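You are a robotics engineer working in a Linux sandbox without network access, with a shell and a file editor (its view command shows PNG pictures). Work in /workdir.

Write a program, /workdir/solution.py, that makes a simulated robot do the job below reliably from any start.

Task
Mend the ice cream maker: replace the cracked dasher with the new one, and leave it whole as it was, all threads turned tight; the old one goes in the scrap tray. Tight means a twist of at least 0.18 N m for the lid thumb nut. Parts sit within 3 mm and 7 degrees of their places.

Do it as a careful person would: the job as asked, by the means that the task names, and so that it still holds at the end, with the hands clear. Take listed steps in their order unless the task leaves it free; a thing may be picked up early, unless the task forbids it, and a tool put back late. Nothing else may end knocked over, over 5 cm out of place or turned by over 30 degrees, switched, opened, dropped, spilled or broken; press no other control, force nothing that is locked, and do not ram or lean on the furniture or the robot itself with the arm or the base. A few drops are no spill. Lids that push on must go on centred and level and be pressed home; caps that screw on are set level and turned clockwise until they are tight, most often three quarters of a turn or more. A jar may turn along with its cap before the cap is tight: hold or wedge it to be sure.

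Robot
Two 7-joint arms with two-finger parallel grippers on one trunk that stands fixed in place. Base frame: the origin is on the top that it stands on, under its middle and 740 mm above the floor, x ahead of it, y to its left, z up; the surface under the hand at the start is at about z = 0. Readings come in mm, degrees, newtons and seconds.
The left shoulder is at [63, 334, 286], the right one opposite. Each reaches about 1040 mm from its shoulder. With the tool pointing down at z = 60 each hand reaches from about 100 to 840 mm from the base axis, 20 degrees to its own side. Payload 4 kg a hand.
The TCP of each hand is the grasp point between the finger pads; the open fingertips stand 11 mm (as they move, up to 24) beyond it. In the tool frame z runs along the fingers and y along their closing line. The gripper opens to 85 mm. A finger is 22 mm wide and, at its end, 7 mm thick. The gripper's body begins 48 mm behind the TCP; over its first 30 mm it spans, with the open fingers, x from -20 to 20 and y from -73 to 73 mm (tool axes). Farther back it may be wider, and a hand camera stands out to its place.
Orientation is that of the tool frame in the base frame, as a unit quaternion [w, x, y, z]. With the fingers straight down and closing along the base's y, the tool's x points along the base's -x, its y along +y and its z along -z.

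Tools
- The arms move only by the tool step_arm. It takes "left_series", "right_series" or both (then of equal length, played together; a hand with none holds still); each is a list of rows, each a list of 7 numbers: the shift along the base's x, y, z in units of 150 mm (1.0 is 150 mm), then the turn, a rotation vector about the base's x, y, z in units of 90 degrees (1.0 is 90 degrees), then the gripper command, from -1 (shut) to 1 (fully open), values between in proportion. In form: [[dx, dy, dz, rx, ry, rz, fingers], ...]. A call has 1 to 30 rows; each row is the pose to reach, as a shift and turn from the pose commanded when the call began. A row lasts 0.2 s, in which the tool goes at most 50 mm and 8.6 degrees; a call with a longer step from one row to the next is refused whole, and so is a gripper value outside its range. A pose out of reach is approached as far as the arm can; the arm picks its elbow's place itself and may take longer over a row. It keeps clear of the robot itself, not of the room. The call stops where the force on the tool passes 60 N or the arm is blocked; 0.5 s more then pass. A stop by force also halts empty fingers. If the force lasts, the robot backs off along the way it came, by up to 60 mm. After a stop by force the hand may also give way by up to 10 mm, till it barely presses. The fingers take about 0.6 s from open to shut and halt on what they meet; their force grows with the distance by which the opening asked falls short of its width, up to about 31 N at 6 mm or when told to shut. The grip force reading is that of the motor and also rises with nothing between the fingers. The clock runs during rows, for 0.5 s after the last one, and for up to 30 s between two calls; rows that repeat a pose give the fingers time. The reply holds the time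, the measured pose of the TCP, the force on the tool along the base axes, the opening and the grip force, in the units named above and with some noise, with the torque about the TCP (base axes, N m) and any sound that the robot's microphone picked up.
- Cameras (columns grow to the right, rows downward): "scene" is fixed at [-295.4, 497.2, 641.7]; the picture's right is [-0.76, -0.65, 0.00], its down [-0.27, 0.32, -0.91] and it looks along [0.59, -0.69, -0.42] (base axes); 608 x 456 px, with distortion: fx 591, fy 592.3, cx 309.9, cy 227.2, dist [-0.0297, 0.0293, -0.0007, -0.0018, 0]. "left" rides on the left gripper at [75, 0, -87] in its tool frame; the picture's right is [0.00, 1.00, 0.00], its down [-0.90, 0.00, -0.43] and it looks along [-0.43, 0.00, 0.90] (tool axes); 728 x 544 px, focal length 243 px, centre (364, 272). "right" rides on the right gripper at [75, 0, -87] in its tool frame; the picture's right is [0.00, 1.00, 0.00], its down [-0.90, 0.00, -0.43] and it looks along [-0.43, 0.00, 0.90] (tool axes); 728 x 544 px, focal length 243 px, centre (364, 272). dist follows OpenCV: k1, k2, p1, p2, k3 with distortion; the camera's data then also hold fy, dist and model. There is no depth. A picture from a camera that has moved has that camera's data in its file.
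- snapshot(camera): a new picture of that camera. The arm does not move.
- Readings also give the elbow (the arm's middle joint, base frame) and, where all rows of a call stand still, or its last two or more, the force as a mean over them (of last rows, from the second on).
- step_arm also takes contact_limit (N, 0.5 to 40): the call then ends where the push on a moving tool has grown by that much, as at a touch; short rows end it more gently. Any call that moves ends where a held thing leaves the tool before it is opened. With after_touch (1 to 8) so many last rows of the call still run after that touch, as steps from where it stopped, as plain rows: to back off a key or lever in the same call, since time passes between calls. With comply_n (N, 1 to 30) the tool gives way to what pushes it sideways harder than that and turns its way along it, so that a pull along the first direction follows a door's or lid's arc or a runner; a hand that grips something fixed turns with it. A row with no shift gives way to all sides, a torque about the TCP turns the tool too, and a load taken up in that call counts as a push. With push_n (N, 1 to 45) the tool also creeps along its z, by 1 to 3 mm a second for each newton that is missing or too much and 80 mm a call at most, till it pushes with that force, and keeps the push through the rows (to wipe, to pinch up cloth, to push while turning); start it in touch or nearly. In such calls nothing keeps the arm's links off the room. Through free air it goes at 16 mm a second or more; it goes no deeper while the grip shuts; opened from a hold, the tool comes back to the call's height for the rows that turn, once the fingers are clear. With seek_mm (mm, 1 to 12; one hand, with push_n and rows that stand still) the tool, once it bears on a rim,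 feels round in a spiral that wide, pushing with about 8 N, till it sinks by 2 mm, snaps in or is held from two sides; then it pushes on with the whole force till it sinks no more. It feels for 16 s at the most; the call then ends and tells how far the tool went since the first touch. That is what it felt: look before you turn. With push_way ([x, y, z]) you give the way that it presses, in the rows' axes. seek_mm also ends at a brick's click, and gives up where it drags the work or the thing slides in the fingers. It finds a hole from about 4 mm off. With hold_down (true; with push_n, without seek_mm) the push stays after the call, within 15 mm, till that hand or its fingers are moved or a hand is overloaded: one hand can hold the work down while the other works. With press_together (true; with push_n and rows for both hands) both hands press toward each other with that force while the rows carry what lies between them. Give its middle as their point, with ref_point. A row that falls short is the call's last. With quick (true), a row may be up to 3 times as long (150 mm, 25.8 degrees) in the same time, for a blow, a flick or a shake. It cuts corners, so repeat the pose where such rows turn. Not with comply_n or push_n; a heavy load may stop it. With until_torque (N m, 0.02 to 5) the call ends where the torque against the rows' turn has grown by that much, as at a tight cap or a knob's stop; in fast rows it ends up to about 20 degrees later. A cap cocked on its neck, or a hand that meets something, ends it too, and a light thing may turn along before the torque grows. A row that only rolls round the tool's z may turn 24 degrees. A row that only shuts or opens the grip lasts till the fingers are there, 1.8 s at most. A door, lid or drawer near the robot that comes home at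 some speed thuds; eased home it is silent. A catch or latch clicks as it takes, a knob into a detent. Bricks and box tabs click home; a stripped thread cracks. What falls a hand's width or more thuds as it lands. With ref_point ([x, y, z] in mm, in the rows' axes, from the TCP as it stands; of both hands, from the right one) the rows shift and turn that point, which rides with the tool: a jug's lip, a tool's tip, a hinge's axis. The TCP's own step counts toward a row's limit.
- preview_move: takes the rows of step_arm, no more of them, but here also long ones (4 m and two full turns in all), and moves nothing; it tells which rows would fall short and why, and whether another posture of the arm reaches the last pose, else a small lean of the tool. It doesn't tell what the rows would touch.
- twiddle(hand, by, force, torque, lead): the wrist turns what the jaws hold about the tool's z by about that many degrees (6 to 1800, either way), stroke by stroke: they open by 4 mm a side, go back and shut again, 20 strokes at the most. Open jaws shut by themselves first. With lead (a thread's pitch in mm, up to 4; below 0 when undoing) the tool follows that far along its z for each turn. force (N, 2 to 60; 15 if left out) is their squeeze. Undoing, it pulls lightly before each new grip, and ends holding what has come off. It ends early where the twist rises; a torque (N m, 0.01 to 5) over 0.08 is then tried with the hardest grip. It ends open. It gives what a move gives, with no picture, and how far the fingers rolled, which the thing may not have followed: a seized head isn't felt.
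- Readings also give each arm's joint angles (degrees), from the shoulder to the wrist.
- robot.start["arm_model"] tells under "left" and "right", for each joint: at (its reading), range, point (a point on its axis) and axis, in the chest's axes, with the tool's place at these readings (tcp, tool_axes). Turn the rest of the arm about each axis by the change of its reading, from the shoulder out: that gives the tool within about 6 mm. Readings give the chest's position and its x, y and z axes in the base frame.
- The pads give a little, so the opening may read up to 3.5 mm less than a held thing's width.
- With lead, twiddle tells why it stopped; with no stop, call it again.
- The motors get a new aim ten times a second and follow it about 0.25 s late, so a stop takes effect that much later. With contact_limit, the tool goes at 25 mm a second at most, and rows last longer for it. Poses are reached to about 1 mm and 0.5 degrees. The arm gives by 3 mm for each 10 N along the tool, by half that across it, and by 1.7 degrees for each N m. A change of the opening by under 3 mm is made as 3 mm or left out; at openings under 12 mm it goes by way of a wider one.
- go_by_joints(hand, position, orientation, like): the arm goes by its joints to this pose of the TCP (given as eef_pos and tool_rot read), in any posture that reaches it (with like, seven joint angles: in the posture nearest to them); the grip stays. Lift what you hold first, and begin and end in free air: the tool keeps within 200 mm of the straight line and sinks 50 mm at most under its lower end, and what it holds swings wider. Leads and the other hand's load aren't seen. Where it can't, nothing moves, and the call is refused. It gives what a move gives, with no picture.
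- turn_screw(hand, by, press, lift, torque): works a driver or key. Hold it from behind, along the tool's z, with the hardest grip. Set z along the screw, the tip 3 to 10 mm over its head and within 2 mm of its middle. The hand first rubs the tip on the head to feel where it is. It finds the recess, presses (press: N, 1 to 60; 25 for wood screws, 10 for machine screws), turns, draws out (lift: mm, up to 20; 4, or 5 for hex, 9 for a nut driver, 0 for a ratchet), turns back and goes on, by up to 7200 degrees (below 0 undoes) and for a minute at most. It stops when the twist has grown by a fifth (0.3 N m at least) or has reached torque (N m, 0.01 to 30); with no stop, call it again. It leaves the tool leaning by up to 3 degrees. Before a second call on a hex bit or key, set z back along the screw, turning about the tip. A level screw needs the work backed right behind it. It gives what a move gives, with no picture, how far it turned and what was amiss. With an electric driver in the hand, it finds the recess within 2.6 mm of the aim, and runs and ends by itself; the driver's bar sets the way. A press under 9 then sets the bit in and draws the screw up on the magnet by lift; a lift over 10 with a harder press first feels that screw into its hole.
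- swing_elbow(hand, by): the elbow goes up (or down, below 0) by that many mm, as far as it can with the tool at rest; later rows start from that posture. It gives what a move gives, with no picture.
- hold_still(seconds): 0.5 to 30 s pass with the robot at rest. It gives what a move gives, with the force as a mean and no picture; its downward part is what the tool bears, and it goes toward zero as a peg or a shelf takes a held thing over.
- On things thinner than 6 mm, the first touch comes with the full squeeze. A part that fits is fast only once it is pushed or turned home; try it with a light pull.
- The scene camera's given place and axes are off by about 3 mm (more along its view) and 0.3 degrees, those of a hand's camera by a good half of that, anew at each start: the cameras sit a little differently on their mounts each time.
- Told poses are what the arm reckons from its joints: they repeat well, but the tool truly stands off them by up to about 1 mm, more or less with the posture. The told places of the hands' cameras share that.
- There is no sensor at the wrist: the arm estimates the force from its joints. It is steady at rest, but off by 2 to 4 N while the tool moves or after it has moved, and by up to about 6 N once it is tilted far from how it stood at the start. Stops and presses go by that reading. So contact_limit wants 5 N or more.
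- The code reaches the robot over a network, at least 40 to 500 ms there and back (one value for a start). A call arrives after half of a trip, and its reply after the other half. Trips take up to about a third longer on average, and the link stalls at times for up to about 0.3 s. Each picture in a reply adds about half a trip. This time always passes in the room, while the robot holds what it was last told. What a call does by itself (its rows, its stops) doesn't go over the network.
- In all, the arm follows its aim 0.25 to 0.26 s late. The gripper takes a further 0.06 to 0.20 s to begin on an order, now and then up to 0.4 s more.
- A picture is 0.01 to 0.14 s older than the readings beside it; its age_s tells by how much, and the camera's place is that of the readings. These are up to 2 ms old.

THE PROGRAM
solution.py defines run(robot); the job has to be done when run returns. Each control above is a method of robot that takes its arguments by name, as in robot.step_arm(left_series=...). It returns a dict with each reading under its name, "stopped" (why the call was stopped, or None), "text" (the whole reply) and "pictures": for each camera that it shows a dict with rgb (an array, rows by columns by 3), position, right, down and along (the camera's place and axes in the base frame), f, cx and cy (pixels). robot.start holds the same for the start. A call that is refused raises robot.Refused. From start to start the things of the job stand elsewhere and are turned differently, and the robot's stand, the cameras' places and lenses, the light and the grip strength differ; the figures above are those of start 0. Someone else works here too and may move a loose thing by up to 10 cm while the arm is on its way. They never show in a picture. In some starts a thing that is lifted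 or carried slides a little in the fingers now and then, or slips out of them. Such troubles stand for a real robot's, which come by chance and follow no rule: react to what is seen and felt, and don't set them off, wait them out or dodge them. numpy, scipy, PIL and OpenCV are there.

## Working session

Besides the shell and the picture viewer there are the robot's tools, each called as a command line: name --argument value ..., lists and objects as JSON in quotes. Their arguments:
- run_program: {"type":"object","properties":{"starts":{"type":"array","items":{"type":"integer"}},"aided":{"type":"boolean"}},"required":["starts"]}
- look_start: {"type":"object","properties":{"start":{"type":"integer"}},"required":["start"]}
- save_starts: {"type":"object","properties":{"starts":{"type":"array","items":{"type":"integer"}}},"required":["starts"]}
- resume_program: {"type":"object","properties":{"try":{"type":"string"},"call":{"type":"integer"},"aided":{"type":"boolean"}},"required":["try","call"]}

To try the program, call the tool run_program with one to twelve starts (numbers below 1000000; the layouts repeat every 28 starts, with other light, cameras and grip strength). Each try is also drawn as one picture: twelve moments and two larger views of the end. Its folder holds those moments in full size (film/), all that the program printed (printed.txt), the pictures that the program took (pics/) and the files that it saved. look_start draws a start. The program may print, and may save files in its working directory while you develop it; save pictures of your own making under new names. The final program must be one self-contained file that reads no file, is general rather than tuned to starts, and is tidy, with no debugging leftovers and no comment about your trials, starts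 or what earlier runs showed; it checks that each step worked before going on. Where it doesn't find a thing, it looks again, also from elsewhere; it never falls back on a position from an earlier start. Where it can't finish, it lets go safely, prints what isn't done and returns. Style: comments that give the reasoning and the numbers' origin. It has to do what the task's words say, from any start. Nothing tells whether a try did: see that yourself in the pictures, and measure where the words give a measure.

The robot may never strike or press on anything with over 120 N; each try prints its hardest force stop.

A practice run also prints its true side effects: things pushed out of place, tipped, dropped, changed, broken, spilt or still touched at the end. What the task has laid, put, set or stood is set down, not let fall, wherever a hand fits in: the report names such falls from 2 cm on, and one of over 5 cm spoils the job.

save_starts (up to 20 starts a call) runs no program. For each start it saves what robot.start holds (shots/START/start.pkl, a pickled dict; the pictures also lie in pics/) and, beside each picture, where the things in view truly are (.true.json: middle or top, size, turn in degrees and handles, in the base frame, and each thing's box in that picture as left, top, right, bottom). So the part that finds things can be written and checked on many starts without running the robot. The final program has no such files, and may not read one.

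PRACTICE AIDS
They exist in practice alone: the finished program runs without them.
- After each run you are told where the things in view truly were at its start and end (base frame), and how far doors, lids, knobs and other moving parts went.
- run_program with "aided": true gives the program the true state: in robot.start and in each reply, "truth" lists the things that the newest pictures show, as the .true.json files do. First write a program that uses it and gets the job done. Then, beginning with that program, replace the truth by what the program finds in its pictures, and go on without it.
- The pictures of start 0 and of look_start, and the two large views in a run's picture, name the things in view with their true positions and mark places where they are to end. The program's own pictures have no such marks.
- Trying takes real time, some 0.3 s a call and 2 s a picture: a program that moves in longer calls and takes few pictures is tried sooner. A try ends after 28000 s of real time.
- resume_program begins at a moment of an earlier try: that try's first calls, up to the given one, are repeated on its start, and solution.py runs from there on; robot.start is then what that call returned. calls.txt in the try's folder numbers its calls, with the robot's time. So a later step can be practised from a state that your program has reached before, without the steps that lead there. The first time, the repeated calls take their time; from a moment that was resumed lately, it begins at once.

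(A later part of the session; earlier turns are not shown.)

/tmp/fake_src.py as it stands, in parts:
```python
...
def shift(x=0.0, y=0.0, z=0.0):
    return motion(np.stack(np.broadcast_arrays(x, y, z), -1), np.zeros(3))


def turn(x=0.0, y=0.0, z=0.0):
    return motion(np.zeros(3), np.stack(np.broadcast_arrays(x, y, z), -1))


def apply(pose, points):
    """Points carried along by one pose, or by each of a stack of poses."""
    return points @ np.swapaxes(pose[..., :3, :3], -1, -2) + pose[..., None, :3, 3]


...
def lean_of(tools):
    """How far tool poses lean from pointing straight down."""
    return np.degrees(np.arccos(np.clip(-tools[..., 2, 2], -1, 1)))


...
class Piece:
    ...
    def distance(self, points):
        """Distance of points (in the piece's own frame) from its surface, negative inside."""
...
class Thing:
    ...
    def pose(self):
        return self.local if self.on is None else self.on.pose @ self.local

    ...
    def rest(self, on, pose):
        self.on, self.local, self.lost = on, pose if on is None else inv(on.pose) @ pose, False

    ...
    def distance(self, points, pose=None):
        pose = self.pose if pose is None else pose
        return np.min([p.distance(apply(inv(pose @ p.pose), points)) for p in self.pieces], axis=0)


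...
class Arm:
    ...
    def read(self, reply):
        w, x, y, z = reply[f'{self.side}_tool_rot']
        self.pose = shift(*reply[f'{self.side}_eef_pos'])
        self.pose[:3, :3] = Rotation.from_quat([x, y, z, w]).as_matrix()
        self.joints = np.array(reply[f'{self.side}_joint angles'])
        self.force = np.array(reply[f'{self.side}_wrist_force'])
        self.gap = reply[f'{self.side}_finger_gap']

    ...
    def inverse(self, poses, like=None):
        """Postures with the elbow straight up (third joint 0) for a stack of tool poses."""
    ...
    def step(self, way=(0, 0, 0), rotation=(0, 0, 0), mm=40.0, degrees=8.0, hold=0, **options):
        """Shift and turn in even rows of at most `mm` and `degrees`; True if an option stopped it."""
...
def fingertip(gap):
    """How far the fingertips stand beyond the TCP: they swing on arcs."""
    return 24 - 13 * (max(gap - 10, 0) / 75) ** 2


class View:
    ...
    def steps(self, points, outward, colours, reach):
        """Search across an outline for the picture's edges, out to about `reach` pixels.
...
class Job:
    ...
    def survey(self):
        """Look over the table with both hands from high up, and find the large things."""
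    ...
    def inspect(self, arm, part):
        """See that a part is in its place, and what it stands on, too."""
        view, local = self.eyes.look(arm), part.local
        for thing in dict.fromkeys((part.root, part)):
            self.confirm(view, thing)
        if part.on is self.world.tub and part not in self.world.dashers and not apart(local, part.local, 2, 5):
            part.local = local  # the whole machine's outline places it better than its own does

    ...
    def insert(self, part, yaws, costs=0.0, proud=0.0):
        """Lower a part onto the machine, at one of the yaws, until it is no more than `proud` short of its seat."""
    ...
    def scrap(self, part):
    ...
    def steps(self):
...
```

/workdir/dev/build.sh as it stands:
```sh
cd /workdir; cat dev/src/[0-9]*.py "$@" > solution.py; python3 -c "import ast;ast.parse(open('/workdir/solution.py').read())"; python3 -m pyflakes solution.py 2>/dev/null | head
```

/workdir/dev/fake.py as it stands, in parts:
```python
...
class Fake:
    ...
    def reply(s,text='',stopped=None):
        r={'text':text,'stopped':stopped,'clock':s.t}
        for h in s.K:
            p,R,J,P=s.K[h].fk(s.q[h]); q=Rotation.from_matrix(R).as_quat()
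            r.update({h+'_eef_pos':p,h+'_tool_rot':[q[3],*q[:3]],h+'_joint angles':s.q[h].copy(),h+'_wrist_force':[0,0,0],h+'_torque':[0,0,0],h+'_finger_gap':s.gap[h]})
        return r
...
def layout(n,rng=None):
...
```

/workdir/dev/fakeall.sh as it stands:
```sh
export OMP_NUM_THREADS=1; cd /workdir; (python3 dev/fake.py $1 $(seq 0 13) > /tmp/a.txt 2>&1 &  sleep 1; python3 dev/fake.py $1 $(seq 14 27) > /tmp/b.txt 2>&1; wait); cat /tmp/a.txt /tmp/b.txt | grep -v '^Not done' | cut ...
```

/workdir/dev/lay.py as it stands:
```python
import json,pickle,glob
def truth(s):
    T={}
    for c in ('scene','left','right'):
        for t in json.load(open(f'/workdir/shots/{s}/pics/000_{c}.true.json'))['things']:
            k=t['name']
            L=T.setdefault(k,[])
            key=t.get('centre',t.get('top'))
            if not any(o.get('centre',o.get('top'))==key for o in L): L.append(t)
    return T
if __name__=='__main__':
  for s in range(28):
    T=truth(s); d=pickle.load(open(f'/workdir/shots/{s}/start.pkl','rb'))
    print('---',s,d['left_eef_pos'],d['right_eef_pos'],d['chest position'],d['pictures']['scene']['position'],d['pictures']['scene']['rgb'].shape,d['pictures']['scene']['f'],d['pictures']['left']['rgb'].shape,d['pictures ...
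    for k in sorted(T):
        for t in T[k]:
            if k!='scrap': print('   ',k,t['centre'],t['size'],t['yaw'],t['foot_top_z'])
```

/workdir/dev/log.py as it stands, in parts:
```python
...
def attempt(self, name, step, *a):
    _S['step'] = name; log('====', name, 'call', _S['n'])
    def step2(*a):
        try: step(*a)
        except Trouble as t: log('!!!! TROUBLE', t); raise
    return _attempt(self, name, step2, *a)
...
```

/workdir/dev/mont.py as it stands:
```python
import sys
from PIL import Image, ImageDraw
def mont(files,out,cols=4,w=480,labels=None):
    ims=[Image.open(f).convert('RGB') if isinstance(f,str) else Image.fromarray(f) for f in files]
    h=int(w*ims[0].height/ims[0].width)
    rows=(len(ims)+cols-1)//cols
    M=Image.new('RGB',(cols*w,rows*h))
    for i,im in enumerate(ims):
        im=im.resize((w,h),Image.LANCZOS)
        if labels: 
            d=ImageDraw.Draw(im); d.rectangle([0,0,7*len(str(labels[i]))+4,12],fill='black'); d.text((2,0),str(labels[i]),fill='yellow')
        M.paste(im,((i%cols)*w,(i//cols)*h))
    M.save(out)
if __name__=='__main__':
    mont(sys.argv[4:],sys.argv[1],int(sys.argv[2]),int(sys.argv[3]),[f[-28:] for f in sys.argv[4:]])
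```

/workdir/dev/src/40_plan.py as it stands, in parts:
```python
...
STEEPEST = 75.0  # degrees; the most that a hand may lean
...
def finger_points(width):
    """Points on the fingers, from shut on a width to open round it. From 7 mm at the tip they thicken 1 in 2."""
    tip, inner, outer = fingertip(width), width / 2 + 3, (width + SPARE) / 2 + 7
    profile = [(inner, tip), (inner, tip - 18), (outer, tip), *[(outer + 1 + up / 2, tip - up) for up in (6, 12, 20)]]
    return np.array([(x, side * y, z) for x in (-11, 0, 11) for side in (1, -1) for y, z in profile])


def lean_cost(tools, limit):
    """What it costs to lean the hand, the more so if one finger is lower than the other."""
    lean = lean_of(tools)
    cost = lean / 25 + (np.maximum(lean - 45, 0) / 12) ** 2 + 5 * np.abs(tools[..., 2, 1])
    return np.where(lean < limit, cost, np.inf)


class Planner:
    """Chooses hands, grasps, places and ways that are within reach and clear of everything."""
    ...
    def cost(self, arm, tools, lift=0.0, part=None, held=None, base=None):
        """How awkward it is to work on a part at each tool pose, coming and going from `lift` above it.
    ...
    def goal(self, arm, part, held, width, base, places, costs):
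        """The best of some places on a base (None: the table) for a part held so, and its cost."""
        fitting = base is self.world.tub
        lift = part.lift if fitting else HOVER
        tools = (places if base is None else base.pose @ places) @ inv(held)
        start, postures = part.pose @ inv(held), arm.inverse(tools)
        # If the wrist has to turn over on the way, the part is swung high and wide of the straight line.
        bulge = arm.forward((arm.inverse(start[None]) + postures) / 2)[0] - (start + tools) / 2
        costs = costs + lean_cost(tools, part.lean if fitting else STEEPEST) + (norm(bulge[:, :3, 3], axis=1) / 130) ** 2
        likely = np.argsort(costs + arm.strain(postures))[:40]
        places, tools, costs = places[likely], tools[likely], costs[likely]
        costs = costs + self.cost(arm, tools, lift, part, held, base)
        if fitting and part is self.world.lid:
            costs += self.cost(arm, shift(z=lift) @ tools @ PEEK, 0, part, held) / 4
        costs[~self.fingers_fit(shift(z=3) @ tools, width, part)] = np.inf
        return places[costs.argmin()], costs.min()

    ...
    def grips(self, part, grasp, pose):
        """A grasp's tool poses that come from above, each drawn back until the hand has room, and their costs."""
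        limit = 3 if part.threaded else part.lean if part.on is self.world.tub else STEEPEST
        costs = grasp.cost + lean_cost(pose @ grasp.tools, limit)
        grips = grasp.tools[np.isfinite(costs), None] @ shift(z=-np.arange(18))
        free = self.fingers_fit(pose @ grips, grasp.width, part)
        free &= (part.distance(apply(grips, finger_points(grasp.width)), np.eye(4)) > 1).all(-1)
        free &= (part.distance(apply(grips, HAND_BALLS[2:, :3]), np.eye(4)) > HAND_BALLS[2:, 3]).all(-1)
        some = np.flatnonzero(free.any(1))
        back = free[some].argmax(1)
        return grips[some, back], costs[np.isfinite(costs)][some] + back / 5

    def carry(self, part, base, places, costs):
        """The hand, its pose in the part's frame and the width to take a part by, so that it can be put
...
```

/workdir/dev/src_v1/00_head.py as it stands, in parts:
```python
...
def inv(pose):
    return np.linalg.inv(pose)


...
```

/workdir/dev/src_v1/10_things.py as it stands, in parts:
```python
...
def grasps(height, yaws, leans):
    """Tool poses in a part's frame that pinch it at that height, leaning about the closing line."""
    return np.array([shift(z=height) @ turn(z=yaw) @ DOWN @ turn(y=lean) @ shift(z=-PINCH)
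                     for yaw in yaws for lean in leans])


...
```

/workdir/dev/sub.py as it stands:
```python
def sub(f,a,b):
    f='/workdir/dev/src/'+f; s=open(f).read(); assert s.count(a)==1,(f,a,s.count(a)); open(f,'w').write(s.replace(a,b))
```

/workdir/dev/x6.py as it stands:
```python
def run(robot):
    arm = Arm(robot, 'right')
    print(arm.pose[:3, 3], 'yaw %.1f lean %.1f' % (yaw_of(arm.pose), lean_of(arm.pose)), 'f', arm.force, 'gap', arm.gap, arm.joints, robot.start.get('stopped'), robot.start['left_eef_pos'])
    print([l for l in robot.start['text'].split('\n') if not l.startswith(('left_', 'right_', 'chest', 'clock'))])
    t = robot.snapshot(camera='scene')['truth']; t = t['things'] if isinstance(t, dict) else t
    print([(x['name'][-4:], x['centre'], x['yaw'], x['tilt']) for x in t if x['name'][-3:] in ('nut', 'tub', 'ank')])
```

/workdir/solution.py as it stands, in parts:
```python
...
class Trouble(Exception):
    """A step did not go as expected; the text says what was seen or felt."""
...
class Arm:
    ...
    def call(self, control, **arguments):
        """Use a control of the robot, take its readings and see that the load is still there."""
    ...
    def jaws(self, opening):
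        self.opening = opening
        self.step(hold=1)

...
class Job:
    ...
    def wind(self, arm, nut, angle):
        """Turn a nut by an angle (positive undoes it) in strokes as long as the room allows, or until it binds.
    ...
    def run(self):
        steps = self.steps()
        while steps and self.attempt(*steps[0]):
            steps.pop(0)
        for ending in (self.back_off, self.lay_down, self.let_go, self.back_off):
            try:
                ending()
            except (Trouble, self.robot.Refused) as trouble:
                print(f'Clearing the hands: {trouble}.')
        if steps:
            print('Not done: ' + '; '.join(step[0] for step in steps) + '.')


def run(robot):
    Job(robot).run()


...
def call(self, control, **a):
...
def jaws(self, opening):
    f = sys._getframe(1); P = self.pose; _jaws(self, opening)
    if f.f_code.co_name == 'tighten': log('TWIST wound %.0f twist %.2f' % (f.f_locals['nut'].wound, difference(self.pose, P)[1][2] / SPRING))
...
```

```bash
cd /workdir && cat > /tmp/p.py <<'EOF'
import sys; A=sys.argv[1:]; sys.argv=['x']; sys.path.insert(0,'/workdir/dev')
exec(open('/workdir/dev/fake.py').read().split("if __name__")[0])
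for n in map(int,A):
  r=Fake(n); r.lay=layout(n); j=r.job=Job(r); w=j.world; P=j.planner
  for name,step,*a in j.steps()[:5]:
    r.step=name; r.part=a[0] if a else None; step(*a)
  g=P.goal
  def goal(arm,part,held,width,base,places,costs):
    p,c=g(arm,part,held,width,base,places,costs)
    s=part.pose@inv(held); t=base.pose@p@inv(held)
    if np.isfinite(c): print(arm.side,'cost %.1f take %.1f'%(c,P.cost(arm,s[None],part.lift,part)[0]),'lean %d %d'%(lean_of(s),lean_of(t)),arm.inverse(s[None])[0].round(),arm.inverse(t[None])[0].round(),arm.inverse((shift(z=60)@t)[None])[0].round())
    return p,c
  P.goal=goal; ro=P.route
  def route(arm,target):
    x=ro(arm,target)
    if arm.load: print('route',x[0],np.round(x[1]))
    return x
  P.route=route; r.step='scrap'; r.part=w.old; j.scrap(w.old); print(n,r.carried['scrap'])
EOF
OMP_NUM_THREADS=1 python3 /tmp/p.py 11 26 | cut -c1-200
```

```text
right cost 17.4 take 0.3 lean 40 40 [-1. 41.  0. 92. 12. 85. 13.] [ -1.  50.   0. 107. 143. -58. -21.] [ -1.  42.   0. 106. 146. -65. -27.]
right cost 17.5 take 0.7 lean 50 31 [ 0. 49.  0. 85. 13. 95. 12.] [  69.   41.    0.  121. -139.  -42.   23.] [  69.   33.    0.  120. -145.  -50.   31.]
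right cost 11.3 take 1.7 lean 50 31 [ 0. 50.  0. 85. 13. 93. 12.] [  1.  39.   0. 134. 108. -32. -12.] [  1.  28.   0. 132. 124. -38. -32.]
right cost 7.8 take 1.6 lean 69 30 [-70.  48.   0. 133. -63.  70.   1.] [  45.   49.    0.   97.    4.   65. -102.] [  45.   42.    0.   96.    4.   73. -101.]
right cost 7.7 take 1.8 lean 69 30 [ 16.  58.   0.  88.  29. 100.  17.] [  45.   49.    0.   97.    4.   65. -102.] [  45.   42.    0.   96.    4.   73. -101.]
right cost 12.6 take inf lean 49 31 [  0.  39.   0.  79.  14. 110.  16.] [  1.  39.   0. 134. 108. -32. -12.] [  1.  28.   0. 132. 124. -38. -32.]
route 0 [[ -0.  39.   0.  79.  14. 110.  16.]
 [  0.   3.   0.  75.  -0. 102.  -8.]
 [  1.  -8.   0. 132. 124. -38. -32.]
 [  1.  28.   0. 132. 124. -38. -32.]]
11 [np.float64(1209.9356142105976), np.float64(138.30233691749004), np.float64(211.5825201513323)]
right cost 4.3 take 0.3 lean 40 40 [ 74.  35.   0. 106.  30.  72.  29.] [ 52.  48.   0. 112.  60. -28. -26.] [ 52.  40.   0. 112.  76. -25. -44.]
right cost 6.7 take 0.5 lean 40 40 [ 12.  27.   0. 124. -48.  55. -34.] [ 52.  48.   0. 112.  60. -28. -26.] [ 52.  40.   0. 112.  76. -25. -44.]
right cost 6.1 take 0.5 lean 49 31 [ 77.  42.   0. 101.  32.  79.  25.] [ 46.  54.   0.  84. -47.  43. 109.] [ 46.  48.   0.  83. -42.  48. 102.]
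right cost 4.4 take 0.6 lean 49 31 [  6.  34.   0. 123. -52.  62. -24.] [ 55.  46.   0. 105. -81.  17. 112.] [ 55.  39.   0. 103. -58.  20.  87.]
left cost 3.7 take 1.1 lean 39 40 [ 63.  21.   0. 138.  -7. -19.   4.] [ 52.  48.   0. 112.  29.  58.  14.] [ 52.  40.   0. 111.  27.  65.  19.]
right cost 3.3 take 0.9 lean 59 21 [80. 49.  0. 97. 35. 87. 21.] [ 58.  47.   0.  96. -30.  22.  58.] [ 58.  41.   0.  94. -22.  29.  50.]
right cost 2.9 take 0.9 lean 59 21 [  2.  41.   0. 122. -54.  69. -16.] [ 58.  47.   0.  96. -30.  22.  58.] [ 58.  41.   0.  94. -22.  29.  50.]
right cost 4.7 take 0.7 lean 39 40 [74. 23.  0. 96. 28. 91. 40.] [ 52.  48.   0. 112.  60. -28. -26.] [ 52.  40.   0. 112.  76. -25. -44.]
route 80 [[ 74.  19.   0.  86.  29. 103.  46.]
 [ 52.  26.   0. 105. 120. -28. -92.]
 [ 52.  40.   0. 112.  76. -25. -44.]]
route 0 [[ 74.  19.   0.  86.  29. 103.  47.]
 [ 52.  26.   0. 105. 120. -28. -92.]
 [ 52.  40.   0. 112.  76. -25. -44.]]
26 [np.float64(759.8869197921662), np.float64(200.27117715691838), np.float64(186.893242735498)]
```

```bash
cd /workdir/dev && python3 - <<'EOF'
from sub import sub
sub('40_plan.py', """        costs = costs + lean_cost(tools, part.lean if fitting else STEEPEST) + (norm(bulge[:, :3, 3], axis=1) / 130) ** 2
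""", """        costs = costs + (norm(bulge[:, :3, 3], axis=1) / 120) ** 2
        costs += lean_cost(tools, part.lean if fitting else STEEPEST)
""")
sub('50_job.py', """        steps = self.steps()
        while steps and self.attempt(*steps[0]):
            steps.pop(0)
""", """        steps, skipped, old = self.steps(), [], self.world.old
        while steps:
            if self.attempt(*steps[0]):
                steps.pop(0)
            elif old in steps[0] and old.fell_from is not None:  # it is gone, but the machine can still be made whole
                self.world.things.remove(old)
                skipped.append(steps.pop(0))
            else:
                break
""")
sub('50_job.py', """        if steps:
            print('Not done: ' + '; '.join(step[0] for step in steps) + '.')""", """        if skipped or steps:
            print('Not done: ' + '; '.join(step[0] for step in skipped + steps) + '.')""")
EOF
cd .. && OMP_NUM_THREADS=1 python3 dev/fake.py 11 | cut -c1-200; sed -i "s/('nut', 'tub', 'ank')/('ray', 'her', 'ank')/" dev/x6.py; bash dev/build.sh dev/log.py; cat dev/x6.py >> solution.py
```

```text
11 sim 508 cpu 10 R0 R0 R0 R0 R50 R10 R0 R0 R0 R0 320 [] 261/77 195/131 399/156 381/51 1209/211 301/51 440/62 230/31 399/66 206/78 inset 45Traceback (most recent call last):
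  File "<stdin>", line 6, in <module>
  File "/workdir/dev/sub.py", line 2, in sub
    f='/workdir/dev/src/'+f; s=open(f).read(); assert s.count(a)==1,(f,a,s.count(a)); open(f,'w').write(s.replace(a,b))
                                                      ^^^^^^^^^^^^^
AssertionError: ('/workdir/dev/src/50_job.py', '        steps = self.steps()\n        while steps and self.attempt(*steps[0]):\n            steps.pop(0)\n', 0)
```

resume_program --try "063_start248" --call 402 --aided true

```text
start 248: the program ran to its end; ended at 737 s after 1 calls; force stops 0; side effects: none; picture: runs/065_start248/film.png
truly, at the start (base frame, mm): ice cream tub middle [230.0, -176.0, 68.0], turned -136.0 degrees; new dasher middle [321.0, -424.0, 82.0], turned -116.0 degrees; ice cream lid middle [230.0, -176.0, 134.0], turned -136.0 degrees; ice cream crank middle [214.0, -192.0, 176.0], turned -136.0 degrees; lid thumb nut middle [293.0, -115.0, 132.0], turned -136.0 degrees; lid thumb nut middle [167.0, -237.0, 132.0], turned -136.0 degrees; cracked dasher middle [230.0, -176.0, 94.0], turned -136.0 degrees; scrap top [304.0, 129.0, 4.0], turned -126.0 degrees; ice cream leaflet middle [550.0, -192.0, 133.0], turned -91.0 degrees; dasher holder middle [321.0, -424.0, 11.0], turned -116.0 degrees
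truly, at the end (base frame, mm): ice cream tub middle [230.0, -176.0, 68.0], turned -137.0 degrees; new dasher middle [231.0, -176.0, 94.0], turned -136.0 degrees; ice cream lid middle [230.0, -176.0, 134.0], turned -136.0 degrees; ice cream crank middle [370.0, -52.0, 23.0], turned -90.0 degrees; lid thumb nut middle [294.0, -116.0, 131.0], turned 161.0 degrees; lid thumb nut middle [166.0, -236.0, 131.0], turned -85.0 degrees; cracked dasher middle [304.0, 130.0, 9.0], turned -36.0 degrees; scrap top [304.0, 129.0, 4.0], turned -126.0 degrees; scrap tray middle [304.0, 129.0, 15.0], turned -126.0 degrees; ice cream leaflet middle [550.0, -192.0, 133.0], turned -91.0 degrees; dasher holder middle [321.0, -424.0, 11.0], turned -116.0 degrees
[370.5 -29.7  87.2] yaw 90.0 lean 0.1 f [ 1.3 -1.   0. ] gap 85.2 [ 42.9  33.3  -1.2 106.8   0.8  39.9  45.5] None [250.0, 329.8, 399.9]
['taken']
[('sher', [231.0, -176.0, 94.0], -136.0, 0), ('rank', [370.0, -52.0, 23.0], -90.0, 0), ('sher', [304.0, 130.0, 9.0], -36.0, 90), ('tray', [304.0, 129.0, 15.0], -126.0, 0)]
```

```bash
cd /workdir/dev && grep -l "def attempt" src/*; python3 - <<'EOF'
from sub import sub
sub('60_run.py', """        steps = self.steps()
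        while steps and self.attempt(*steps[0]):
            steps.pop(0)
""", """        steps, skipped, old = self.steps(), [], self.world.old
        while steps:
            if self.attempt(*steps[0]):
                steps.pop(0)
            elif old in steps[0] and old.fell_from is not None:  # it is gone, but the machine can still be made whole
                self.world.things.remove(old)
                skipped.append(steps.pop(0))
            else:
                break
""")
sub('60_run.py', """        if steps:
            print('Not done: ' + '; '.join(step[0] for step in steps) + '.')""", """        if skipped or steps:
            print('Not done: ' + '; '.join(step[0] for step in skipped + steps) + '.')""")
EOF
cd ..; P=runs/063_start248/pics; python3 dev/mont.py /tmp/m.png 3 420 $P/450_right.png $P/455_right.png $P/461_right.png $P/471_right.png $P/479_right.png $P/481_right.png
```

```text
src/60_run.py
```

View /tmp/m.png

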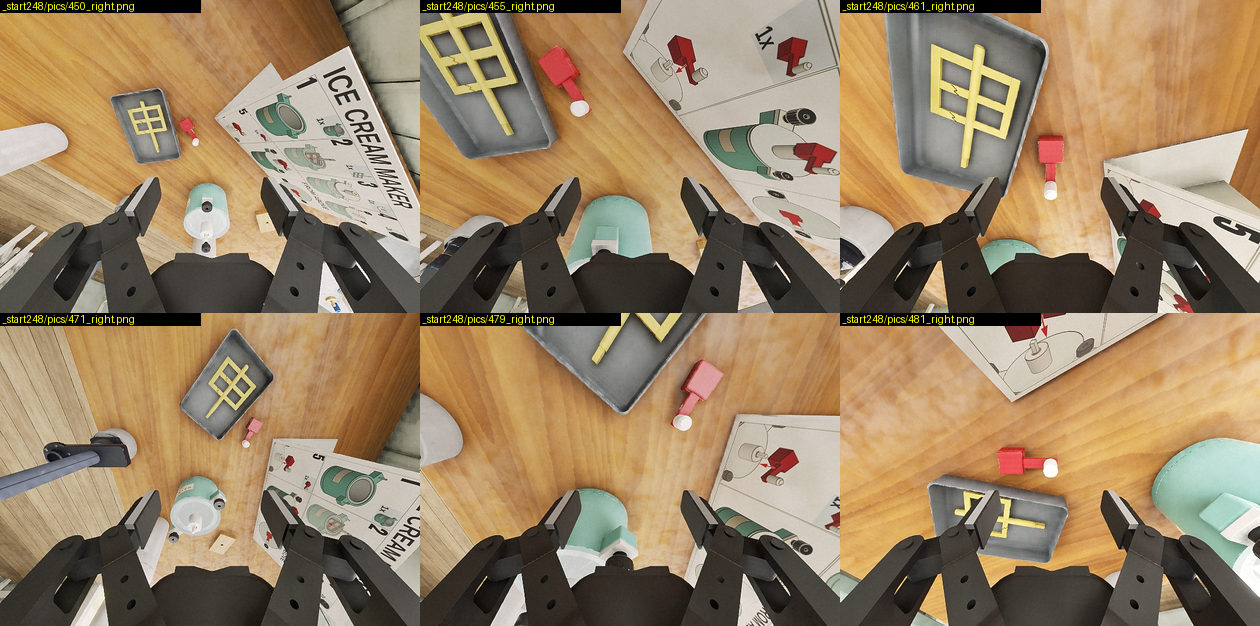

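```bash
cd /workdir && cat > /tmp/p.py <<'EOF'
import sys; sys.argv=['x']; sys.path.insert(0,'/workdir/dev')
exec(open('/workdir/dev/fake.py').read().split("if __name__")[0])
r=Fake(24); r.lay=layout(24); j=r.job=Job(r); w=j.world; P=j.planner; j.survey()
for x in range(350,381,5):
    w.crank.rest(None,shift(x,45)@turn(z=-110))
    p=P.carry(w.crank,w.tub,w.crank.seat[None],np.zeros(1))
    print(x,'gap to tray %.0f'%w.tray.distance(apply(w.crank.pose,w.crank.corners)).min(), p and 'width %d tip z %.1f'%(p[2],apply(w.crank.pose@p[1],np.array([[0,0,fingertip(p[2])]]))[0,2]))
EOF
export OMP_NUM_THREADS=1; python3 /tmp/p.py; cd dev; python3 - <<'EOF'
from sub import sub
sub('40_plan.py', """        some = np.flatnonzero(free.any(1))
""", """        pads = np.array(list(product((-9, 0, 9), [grasp.width / 2 - 1], fingertip(grasp.width) - np.arange(4, 24, 2))))
        free &= (part.distance(apply(grips, pads), np.eye(4)) < 0).any(-1)  # they still get 4 mm of the part
        some = np.flatnonzero(free.any(1))
""")
EOF
echo after; python3 /tmp/p.py; cat dropall.sh fakedrop.py; ls /tmp/*.txt
```

```text
350 gap to tray 3 width 17 tip z 22.1
355 gap to tray 7 width 32 tip z 5.1
360 gap to tray 9 width 17 tip z 22.1
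365 gap to tray 12 width 17 tip z 22.1
370 gap to tray 16 width 17 tip z 22.1
375 gap to tray 19 width 32 tip z 19.1
380 gap to tray 23 width 32 tip z 13.2
after
350 gap to tray 3 width 17 tip z 22.1
355 gap to tray 7 width 32 tip z 5.1
360 gap to tray 9 width 17 tip z 22.1
365 gap to tray 12 width 17 tip z 22.1
370 gap to tray 16 width 17 tip z 22.1
375 gap to tray 19 width 17 tip z 22.1
380 gap to tray 23 width 32 tip z 13.2
export OMP_NUM_THREADS=1; cd /workdir/dev; (python3 fakedrop.py $1 $(seq 0 2 27) > /tmp/a.txt 2>&1 & sleep 1; python3 fakedrop.py $1 $(seq 1 2 27) > /tmp/b.txt 2>&1; wait); cat /tmp/a.txt /tmp/b.txt | grep -v '^ *\[\]$' | cut -c1-200
"""parts lying about after a fall: can the planner get them to their places?"""
import traceback
src=open('/workdir/dev/fake.py').read(); exec(src[:src.index("if __name__")])
def drop(n,rng):
    r=Fake(n); r.lay=layout(n); j=r.job=Job(r); w=j.world; r.step='x'; j.survey(); out=[]
    j.tighten=lambda arm,nut: setattr(nut,'wound',1100); j.search_lost=lambda: [setattr(p,'lost',False) for p in w.parts]
    for p in w.parts: p.rest(None,shift(3000,3000)); p.threaded=False
    for part,step in((w.nuts[0],j.screw_on),(w.crank,j.crown),(w.new,j.stand),(w.old,j.scrap),(w.lid,lambda l:j.fit(l,[0]))):
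        for rep in range(2):
            k=rng.integers(len(part.stances))
            while True:
                c=w.tub.pose[:2,3]+rng.normal(0,170,2); P=shift(*c)@turn(z=rng.uniform(0,360))@part.stances[k]; pts=apply(P,part.points)
                if insets(pts,w.table).min()>10 and c[0]>60 and min(t.distance(pts).min() for t in w.bases+[TRUNK])>3 and (inv(w.leaflet.pose)@P)[1,3]<60: break
            if part in(w.crank,w.lid): w.new.rest(w.tub,w.tub.pose@w.new.seat)
            part.rest(None,P); part.threaded=False; r.part=part; cnt=[0]; tr=[]
            la=Job.lay_aside
            def lay(p,*g): cnt[0]+=1; la(j,p,*g)
            j.shove=lambda p:(cnt.__setitem__(0,cnt[0]+100),Job.shove(j,p)); j.lay_aside=lay; ok=False
            for again in range(4):
                j.planner.doubt=.5*max(again-1,0)
                try:
                    if again: j.back_off()
                    if again%2: j.lay_down()
                    step(part); ok=True; break
                except Trouble as t: tr.append(str(t)[:32]+(' '+'<'.join(f.name for f in traceback.extract_tb(t.__traceback__)[::-1][3:6]) if 'free' in str(t) else ''))
            near=min(w.bases+[TRUNK],key=lambda t:t.distance(pts).min())
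            out.append('%s%d:%d'%(part.name[:4],k,cnt[0])+(' @%.0f,%.0f,%.0f'%(*P[:2,3],yaw_of(P@inv(part.stances[k]))) if not tr else '\n     %s %s at %s yaw %.0f, %s %.0f %s\n    '%('ok' if ok else 'FAIL',part.name,P[:2,3].round(),yaw_of(P@inv(part.stances[k])),near.name,near.distance(pts).min(),sorted(set(tr)))))
            for a in j.arms: a.load=None
            j.back_off()
            for p in w.parts: p.rest(None,shift(3000,3000)); p.threaded=False
    print(n,*[o for o in out if int(o.split(':')[1].split()[0])>2 or '\n' in o],r.warn,flush=True)
for n in map(int,sys.argv[2:]): drop(n,np.random.default_rng([int(sys.argv[1]),n]))
/tmp/a.txt
/tmp/b.txt
/tmp/drop.txt
/tmp/drop1.txt
/tmp/find.txt
/tmp/fol.txt
/tmp/n1.txt
```

```bash
cd /workdir/dev && export OMP_NUM_THREADS=1 && python3 - <<'EOF'
from sub import sub
sub('40_plan.py', """    profile = [(inner, tip), (inner, tip - 18), (outer, tip), *[(outer + 1 + up / 2, tip - up) for up in (6, 12, 20)]]
""", """    profile = [(y, tip) for y in np.linspace(inner, outer, 7)]  # so close that the tray's thin wall is not missed
    profile += [(inner, tip - 18), *[(outer + 1 + up / 2, tip - up) for up in (6, 12, 20)]]
""")
EOF
python3 /tmp/p.py; grep -c FAIL /tmp/drop1.txt /tmp/drop.txt; cd ..; bash dev/fakeall.sh | awk '{print $1,$3,$6,$7,$8,$9,$10,$11,$12,$13,$14,$15,$16,$17,$22}' | paste - - ; (bash dev/dropall.sh 1 > /tmp/drop2.txt 2>&1 &) 
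```

```text
350 gap to tray 3 width 17 tip z 22.1
355 gap to tray 7 width 17 tip z 22.1
360 gap to tray 9 width 17 tip z 22.1
365 gap to tray 12 width 17 tip z 22.1
370 gap to tray 16 width 17 tip z 22.1
375 gap to tray 19 width 17 tip z 22.1
380 gap to tray 23 width 32 tip z 13.2
/tmp/drop1.txt:15
/tmp/drop.txt:12
0 496 R0 R0 R0 R0 R40 R10 R0 R0 R0 R0 320 [] 402/121	1 518 L0 L0 L0 R0 L50 R0 R0 L0 L0 L0 320 [] 495/195
2 519 R0 L0 R0 L0 R50 R10 L0 L0 R0 R0 320 [] 457/173	3 514 R0 R0 L0 R0 R50 R10 R0 R0 L0 R0 320 [] 383/147
4 517 L0 L0 L0 R0 R50 R0 R0 L10 L0 L0 320 [] 418/138	5 505 R0 R0 R0 R0 R50 R0 R0 R0 R0 R0 320 [] 405/150
6 543 R0 L0 R0 R0 R50 R10 R0 L0 R0 R0 210 [] 437/146	7 503 L0 L0 L0 L0 L50 L0 L0 L0 L0 L0 320 [] 340/148
8 520 R0 R0 L0 R0 L50 R0 R0 R0 L0 R0 320 [] 331/245	9 519 R0 R0 L0 L0 L40 R10 L0 R0 L0 R0 320 [] 506/99
10 498 R0 R0 R0 R10 L40 R0 R10 R0 R0 R0 320 [] 396/85	11 508 R0 R0 R0 R0 R50 R10 R0 R0 R0 R0 320 [] 1209/211
12 539 R0 L0 R0 R0 R60 R0 R0 L10 R0 R0 210 [] 361/184	13 519 R0 L0 L0 R0 R50 R10 R0 L0 L0 R0 320 [] 478/122
14 509 R0 R0 R0 R0 R40 R0 R0 R0 R0 R0 320 [] 436/125	15 546 R0 L0 L0 R0 R50 R0 R0 L0 L0 R0 180 [] 502/127
16 510 R0 R0 R0 R0 L40 R10 R0 R0 R0 R0 320 [] 661/198	17 504 R0 R0 R0 R0 R60 R0 R0 R0 R0 R0 320 [] 603/122
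18 529 R0 L0 R0 R0 R50 R0 R0 L0 R0 R0 220 [] 456/149	19 505 R0 R0 R0 R0 R40 R0 R0 R0 R0 R0 320 [] 564/186
20 506 L0 L0 L0 L0 L40 L0 L0 L0 L0 L0 320 [] 396/148	21 510 L0 L0 L0 L0 L50 L0 L0 L0 L0 L0 320 [] 409/118
22 570 R0 L0 R0 R0 R40 R10 R0 L0 R0 R0 160 [] 425/138	23 522 R0 L0 L0 R0 R50 R0 R0 L0 L0 R0 320 [] 431/134
24 547 R0 L0 L0 L0 R50 R0 L0 L0 L0 R0 170 [] 445/156	25 529 R0 R0 L0 L0 R50 R10 L0 R0 L10 L0 320 [] 373/172
26 515 R0 R0 R0 R0 R40 R20 R0 R0 R0 R0 320 [] 759/186	27 498 R0 R0 R0 R0 R40 R0 R0 R0 R0 R0 320 [] 446/104
```

```bash
while pgrep -f fakedrop.py >/dev/null; do sleep 10; done; sleep 2; grep -c FAIL /tmp/drop2.txt; grep FAIL /tmp/drop2.txt | cut -c1-150; echo; grep FAIL /tmp/drop1.txt | cut -c1-150
```

```text
Still running in the background as job /tmp/bash_jobs.1000/749ca459360b (pid 8611).
```

```bash
pgrep -af fakedrop.py | cut -c1-100; grep -c '^[0-9]' /tmp/a.txt /tmp/b.txt; wc -l /tmp/drop2.txt
```

```text
/tmp/a.txt:5
/tmp/b.txt:8
0 /tmp/drop2.txt
```

```bash
grep -c '^[0-9]' /tmp/a.txt /tmp/b.txt; top -bn1 | head -12 | cut -c1-110; cat /tmp/a.txt /tmp/b.txt | grep FAIL | cut -c1-150; echo; grep FAIL /tmp/drop.txt | cut -c1-100; ls -l /tmp/drop*.txt
```

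```text
/tmp/a.txt:7
/tmp/b.txt:13
top - 06:37:52 up 10:18,  0 users,  load average: 2.00, 2.02, 1.87
Tasks: 88 total, 3 running, 85 sleep, 0 d-sleep, 0 stopped, 0 zombie
%Cpu(s): 97.6 us,  2.4 sy,  0.0 ni,  0.0 id,  0.0 wa,  0.0 hi,  0.0 si,  0.0 st 
MiB Mem :   3984.7 total,   3249.8 free,    701.0 used,    286.6 buff/cache     
MiB Swap:      0.0 total,      0.0 free,      0.0 used.   3283.7 avail Mem 

  PID USER      PR  NI    VIRT    RES    SHR S  %CPU  %MEM     TIME+ COMMAND
 8599 agent     20   0  635520 260628  49892 R  94.0   6.4  29:36.37 python3.13
 8617 agent     20   0  556600 181872  49964 R  94.0   4.5  29:33.40 python3.13
    1 root      10 -10   66200  13948   9968 S   0.0   0.3   3:46.97 process_a+
    2 root      20   0       0      0      0 S   0.0   0.0   0:00.01 kthreadd
    3 root      20   0       0      0      0 S   0.0   0.0   0:00.00 pool_work+
     FAIL crank at [166. -62.] yaw 48, tub 30 ['neither hand can bring the crank']
     FAIL first thumb nut at [ 194. -333.] yaw -97, tub 23 ['neither hand can lay the first t']
     FAIL first thumb nut at [ 184. -284.] yaw -166, tub 13 ['neither hand can lay the first t']
     FAIL crank at [ 224. -376.] yaw 18, tub 13 ['neither hand can lay the crank a']
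     FAIL crank at [  91. -419.] yaw -25, trunk 13 ['neither hand can lay the crank a']
     FAIL cracked dasher at [ 203. -310.] yaw -112, trunk 4 ['neither hand can lay the cracked']
     FAIL first thumb nut at [ 467. -400.] yaw 9, tub 12 ['neither hand can lay the first t']
     FAIL crank at [  66. -128.] yaw -27, tub 41 ['neither hand can lay the crank a']
     FAIL new dasher at [  80. -222.] yaw -10, tub 13 ['neither hand can lay the new das']
     FAIL new dasher at [634.  24.] yaw 69, scrap tray 4 ['neither hand can lay the new das']
     FAIL crank at [ 159. -165.] yaw 91, tub 11 ['neither hand can lay the crank a']
     FAIL crank at [ 188. -302.] yaw -37, tub 22 ['neither hand can lay the crank a']

     FAIL crank at [166. -62.] yaw 48, tub 30 ['neither hand can bring the crank']
     FAIL first thumb nut at [ 194. -333.] yaw -97, tub 23 ['neither hand can lay the first t']
     FAIL first thumb nut at [ 184. -284.] yaw -166, tub 13 ['neither hand can lay the first t']
     FAIL crank at [ 224. -376.] yaw 18, tub 13 ['neither hand can lay the crank a']
     FAIL crank at [  91. -419.] yaw -25, trunk 13 ['neither hand can lay the crank a']
     FAIL crank at [398.  56.] yaw -21, leaflet 11 ['neither hand can lay the crank a']
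     FAIL first thumb nut at [ 133. -187.] yaw -140, tub 4 ['neither hand can lay the first t']
     FAIL first thumb nut at [ 467. -400.] yaw 9, tub 12 ['neither hand can lay the first t']
     FAIL crank at [  66. -128.] yaw -27, tub 41 ['neither hand can lay the crank a']
     FAIL crank at [ 159. -165.] yaw 91, tub 11 ['neither hand can lay the crank a']
     FAIL crank at [ 188. -302.] yaw -37, tub 22 ['neither hand can lay the crank a']
     FAIL cracked dasher at [ 62. -89.] yaw 21, tub 37 ['neither hand can bring the crack']
-rw-r--r-- 1 agent agent 2544 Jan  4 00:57 /tmp/drop.txt
-rw-r--r-- 1 agent agent 2824 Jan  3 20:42 /tmp/drop1.txt
-rw-r--r-- 1 agent agent    0 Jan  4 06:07 /tmp/drop2.txt
```

```bash
cd /workdir && cat > /tmp/q.py <<'EOF'
import sys; sys.argv=['x']; sys.path.insert(0,'/workdir/dev')
exec(open('/workdir/dev/fake.py').read().split("if __name__")[0])
r=Fake(24); r.lay=layout(24); j=r.job=Job(r); w=j.world; P=j.planner; j.survey()
import inspect,textwrap
s=textwrap.dedent(inspect.getsource(Planner.grips)); exec('\n'.join(l for l in s.split('\n') if 'pads' not in l))
for part in (w.new,w.crank,w.nuts[0]):
  for k,st in enumerate(part.stances):
    pose=shift(450,-620)@st; part.rest(None,pose)
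    for g in part.grasps:
        a,ca=grips(P,part,g,pose); b,cb=P.grips(part,g,pose)
        print(part.name[:5],k,len(a),len(b),end=' | ')
        if part is w.new and k in(0,2) and g is part.grasps[0]:
            print('axis z %.1f'%apply(pose,np.array([[0,0,124.]]))[0,2],[(int(round(lean_of(pose@x))),round(float(apply(pose@x,np.array([[0,0,fingertip(10)]]))[0,2]),1),any(np.allclose(x,y) for y in b)) for x in a[:len(a)//2]])
    print()
EOF
OMP_NUM_THREADS=1 python3 /tmp/q.py; cat /tmp/a.txt /tmp/b.txt | grep '^[0-9]' | cut -c1-140 | head -20; echo;  grep '^[0-9]' /tmp/drop.txt | cut -c1-140 | head -8
```

```text
new d 0 14 14 | axis z 5.0 [(30, 6.7, True), (20, 5.0, True), (10, 3.0, True), (0, 1.0, True), (10, 3.0, True), (20, 5.0, True), (30, 6.7, True)]
new d 0 0 0 | new d 0 14 14 | 
new d 1 14 14 | new d 1 0 0 | new d 1 14 14 | 
new d 2 30 30 | axis z 21.9 [(72, 17.6, True), (62, 15.4, True), (52, 13.3, True), (42, 11.5, True), (32, 10.1, True), (22, 8.9, True), (12, 8.2, True), (2, 7.9, True), (8, 8.1, True), (18, 8.6, True), (28, 9.6, True), (38, 10.9, True), (48, 12.6, True), (58, 14.5, True), (68, 21.2, True)]
new d 2 48 48 | new d 2 28 28 | 
new d 3 30 30 | new d 3 48 48 | new d 3 28 28 | 
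crank 0 22 22 | crank 0 60 60 | 
crank 1 24 24 | crank 1 30 30 | 
crank 2 0 0 | crank 2 18 18 | 
crank 3 0 0 | crank 3 12 8 | 
crank 4 26 26 | crank 4 60 60 | 
crank 5 8 8 | crank 5 22 20 | 
first 0 2 0 | first 0 0 0 | 
first 1 2 2 | first 1 2 2 | 
first 2 0 0 | first 2 2 0 | 
first 3 2 2 | first 3 2 2 | 
0 cran2:2020
2 cran5:3 @435,-235,152 []
4 firs1:404
6 firs2:3 @190,-370,-39 crac0:101 @161,41,83 []
8 firs2:4 @516,38,32 cran5:102 @300,-369,-157 []
10 cran1:102 @514,-90,-69 []
12 firs3:101 @190,-84,-140 firs2:404
1 cran1:103 @480,-404,162 lid0:101 @125,-63,-74 []
3 []
5 cran3:203 @283,-314,63 []
7 new 2:203 @188,193,70 []
9 firs2:3 @333,46,-40 []
11 firs0:404
13 cran2:707
15 []
17 firs2:3 @328,-32,-17 cran2:406
19 []
21 firs3:203 @482,131,49 new 2:404
23 cran3:606
25 firs2:3 @311,-114,-73 firs1:204 @173,-110,-159 cran1:404

0 cran2:2020
2 cran5:3 @435,-235,152 new 1:101 @478,296,168 []
4 firs1:404
6 crac0:101 @161,41,83 []
8 firs2:3 @516,38,32 cran5:102 @300,-369,-157 []
10 cran1:102 @514,-90,-69 []
12 firs2:404
14 firs2:3 @340,12,-48 []
```

```bash
cd /workdir && sed -i 's/^    print()$/    print(); part.rest(None,shift(3000,3000))/; s/(w.new,w.crank/(w.crank/' /tmp/q.py && OMP_NUM_THREADS=1 python3 /tmp/q.py; pkill -f fakedrop.py; sed -n 1,30p dev/x1.py
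```

```text
crank 0 30 30 | crank 0 60 60 | 
crank 1 30 30 | crank 1 30 30 | 
crank 2 0 0 | crank 2 18 18 | 
crank 3 0 0 | crank 3 18 18 | 
crank 4 30 30 | crank 4 60 60 | 
crank 5 26 26 | crank 5 28 26 | 
first 0 12 12 | first 0 2 2 | 
first 1 2 2 | first 1 2 2 | 
first 2 12 12 | first 2 2 2 | 
first 3 2 2 | first 3 2 2 | 

def run(robot):
    side = min(('left', 'right'), key=lambda s: robot.start[s + '_eef_pos'][2])
    class A(Arm):
        def __init__(s):
            s.robot, s.side, s.opening, s.load = robot, side, 40, None; s.read(robot.start); s.aim = s.pose.copy()
        def read(s, r): Arm.read(s, r); s.r = r
    arm = A(); F = open('log.txt', 'w')
    def show(tag):
        r = robot.snapshot(camera=side); t = r['truth']; T = t['things'] if isinstance(t, dict) else t
        n = [(t['yaw'], t['centre'][2]) for t in T if t['name'] == 'lid thumb nut' and norm(np.array(t['centre'][:2]) - arm.pose[:2, 3]) < 25]
        print(tag, 'hand %.2f lag %.2f' % (yaw_of(arm.pose), yaw_of(arm.pose) - yaw_of(arm.aim)), 'tz', arm.r[side + '_torque'][2], r.get(side + '_torque'), 'f', arm.force, 'g', arm.r[side + '_grasp_force'], 'nut', n,
              [t['yaw'] for t in T if t['name'] in ('ice cream tub', 'ice cream lid')], [l for l in arm.r['text'].split('\n') if 'sound' in l or 'heard' in l], file=F, flush=True)
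    arm.roll(50); arm.jaws(0); show('grip'); print(arm.r['text'], file=F)
    arm.roll(-12, hold=3); show('on')
    for i in range(18):
        arm.roll(-3, hold=3); show('on')
    print(arm.r['text'], file=F)
    arm.step(hold=10); show('wait')
    arm.jaws(40); show('open'); arm.jaws(0); show('grip')
    for i in range(12):
        arm.roll(3, hold=3); show('off')
    arm.jaws(40); show('open')
```

```bash
cd /workdir && cat > /tmp/q.py <<'EOF'
import sys; sys.argv=['x']; sys.path.insert(0,'/workdir/dev')
exec(open('/workdir/dev/fake.py').read().split("if __name__")[0])
r=Fake(5); r.lay=layout(5); j=r.job=Job(r); w=j.world
att=j.attempt
def attempt(name,step,*a):
    r.step=name; r.part=a[0] if a else None; ok=att(name,step,*a); print('==',name,ok); return ok
j.attempt=attempt; j.holds=lambda arm: 'screw' in r.step
j.tighten=lambda arm,nut: (j.wind(arm,nut,-1060),arm.jaws(40))
br=j.bring
def bring(part,*a):
    if part is w.old: r.gap[part.on.side]=0; part.on.call(lambda: r.reply())
    return br(part,*a)
j.bring=bring
def search(t): raise Trouble('not seen')
j.search=search; j.run()
EOF
OMP_NUM_THREADS=1 python3 /tmp/q.py | uniq -c | tail -10; grep -n "world.things\|self.things" dev/src/*.py | cut -c1-140; bash dev/build.sh; awk 'length>120' solution.py; cp solution.py dev/final_c.py; md5sum solution.py
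```

```text
      1 == take off the lid True
      1 Trying to lay the cracked dasher in the scrap tray: the cracked dasher slipped out of the fingers.
     11 Trying to lay the cracked dasher in the scrap tray: not seen.
      1 == lay the cracked dasher in the scrap tray False
      1 == put in the new dasher True
      1 == put on the lid True
      1 == screw the first thumb nut tight True
      1 == screw the second thumb nut tight True
      1 == put on the crank True
      1 Not done: lay the cracked dasher in the scrap tray.
dev/src/10_things.py:210:        self.things = self.bases + self.parts
dev/src/10_things.py:214:        return [thing for thing in self.things if thing.root.local is not None]
dev/src/30_vision.py:233:        known = [other for other in world.things if not other.lost and other is not thing]
dev/src/50_job.py:69:        for thing in self.world.things:
dev/src/60_run.py:50:                self.world.things.remove(old)
6a8818e8be986453d7af91746054d51c  solution.py
```

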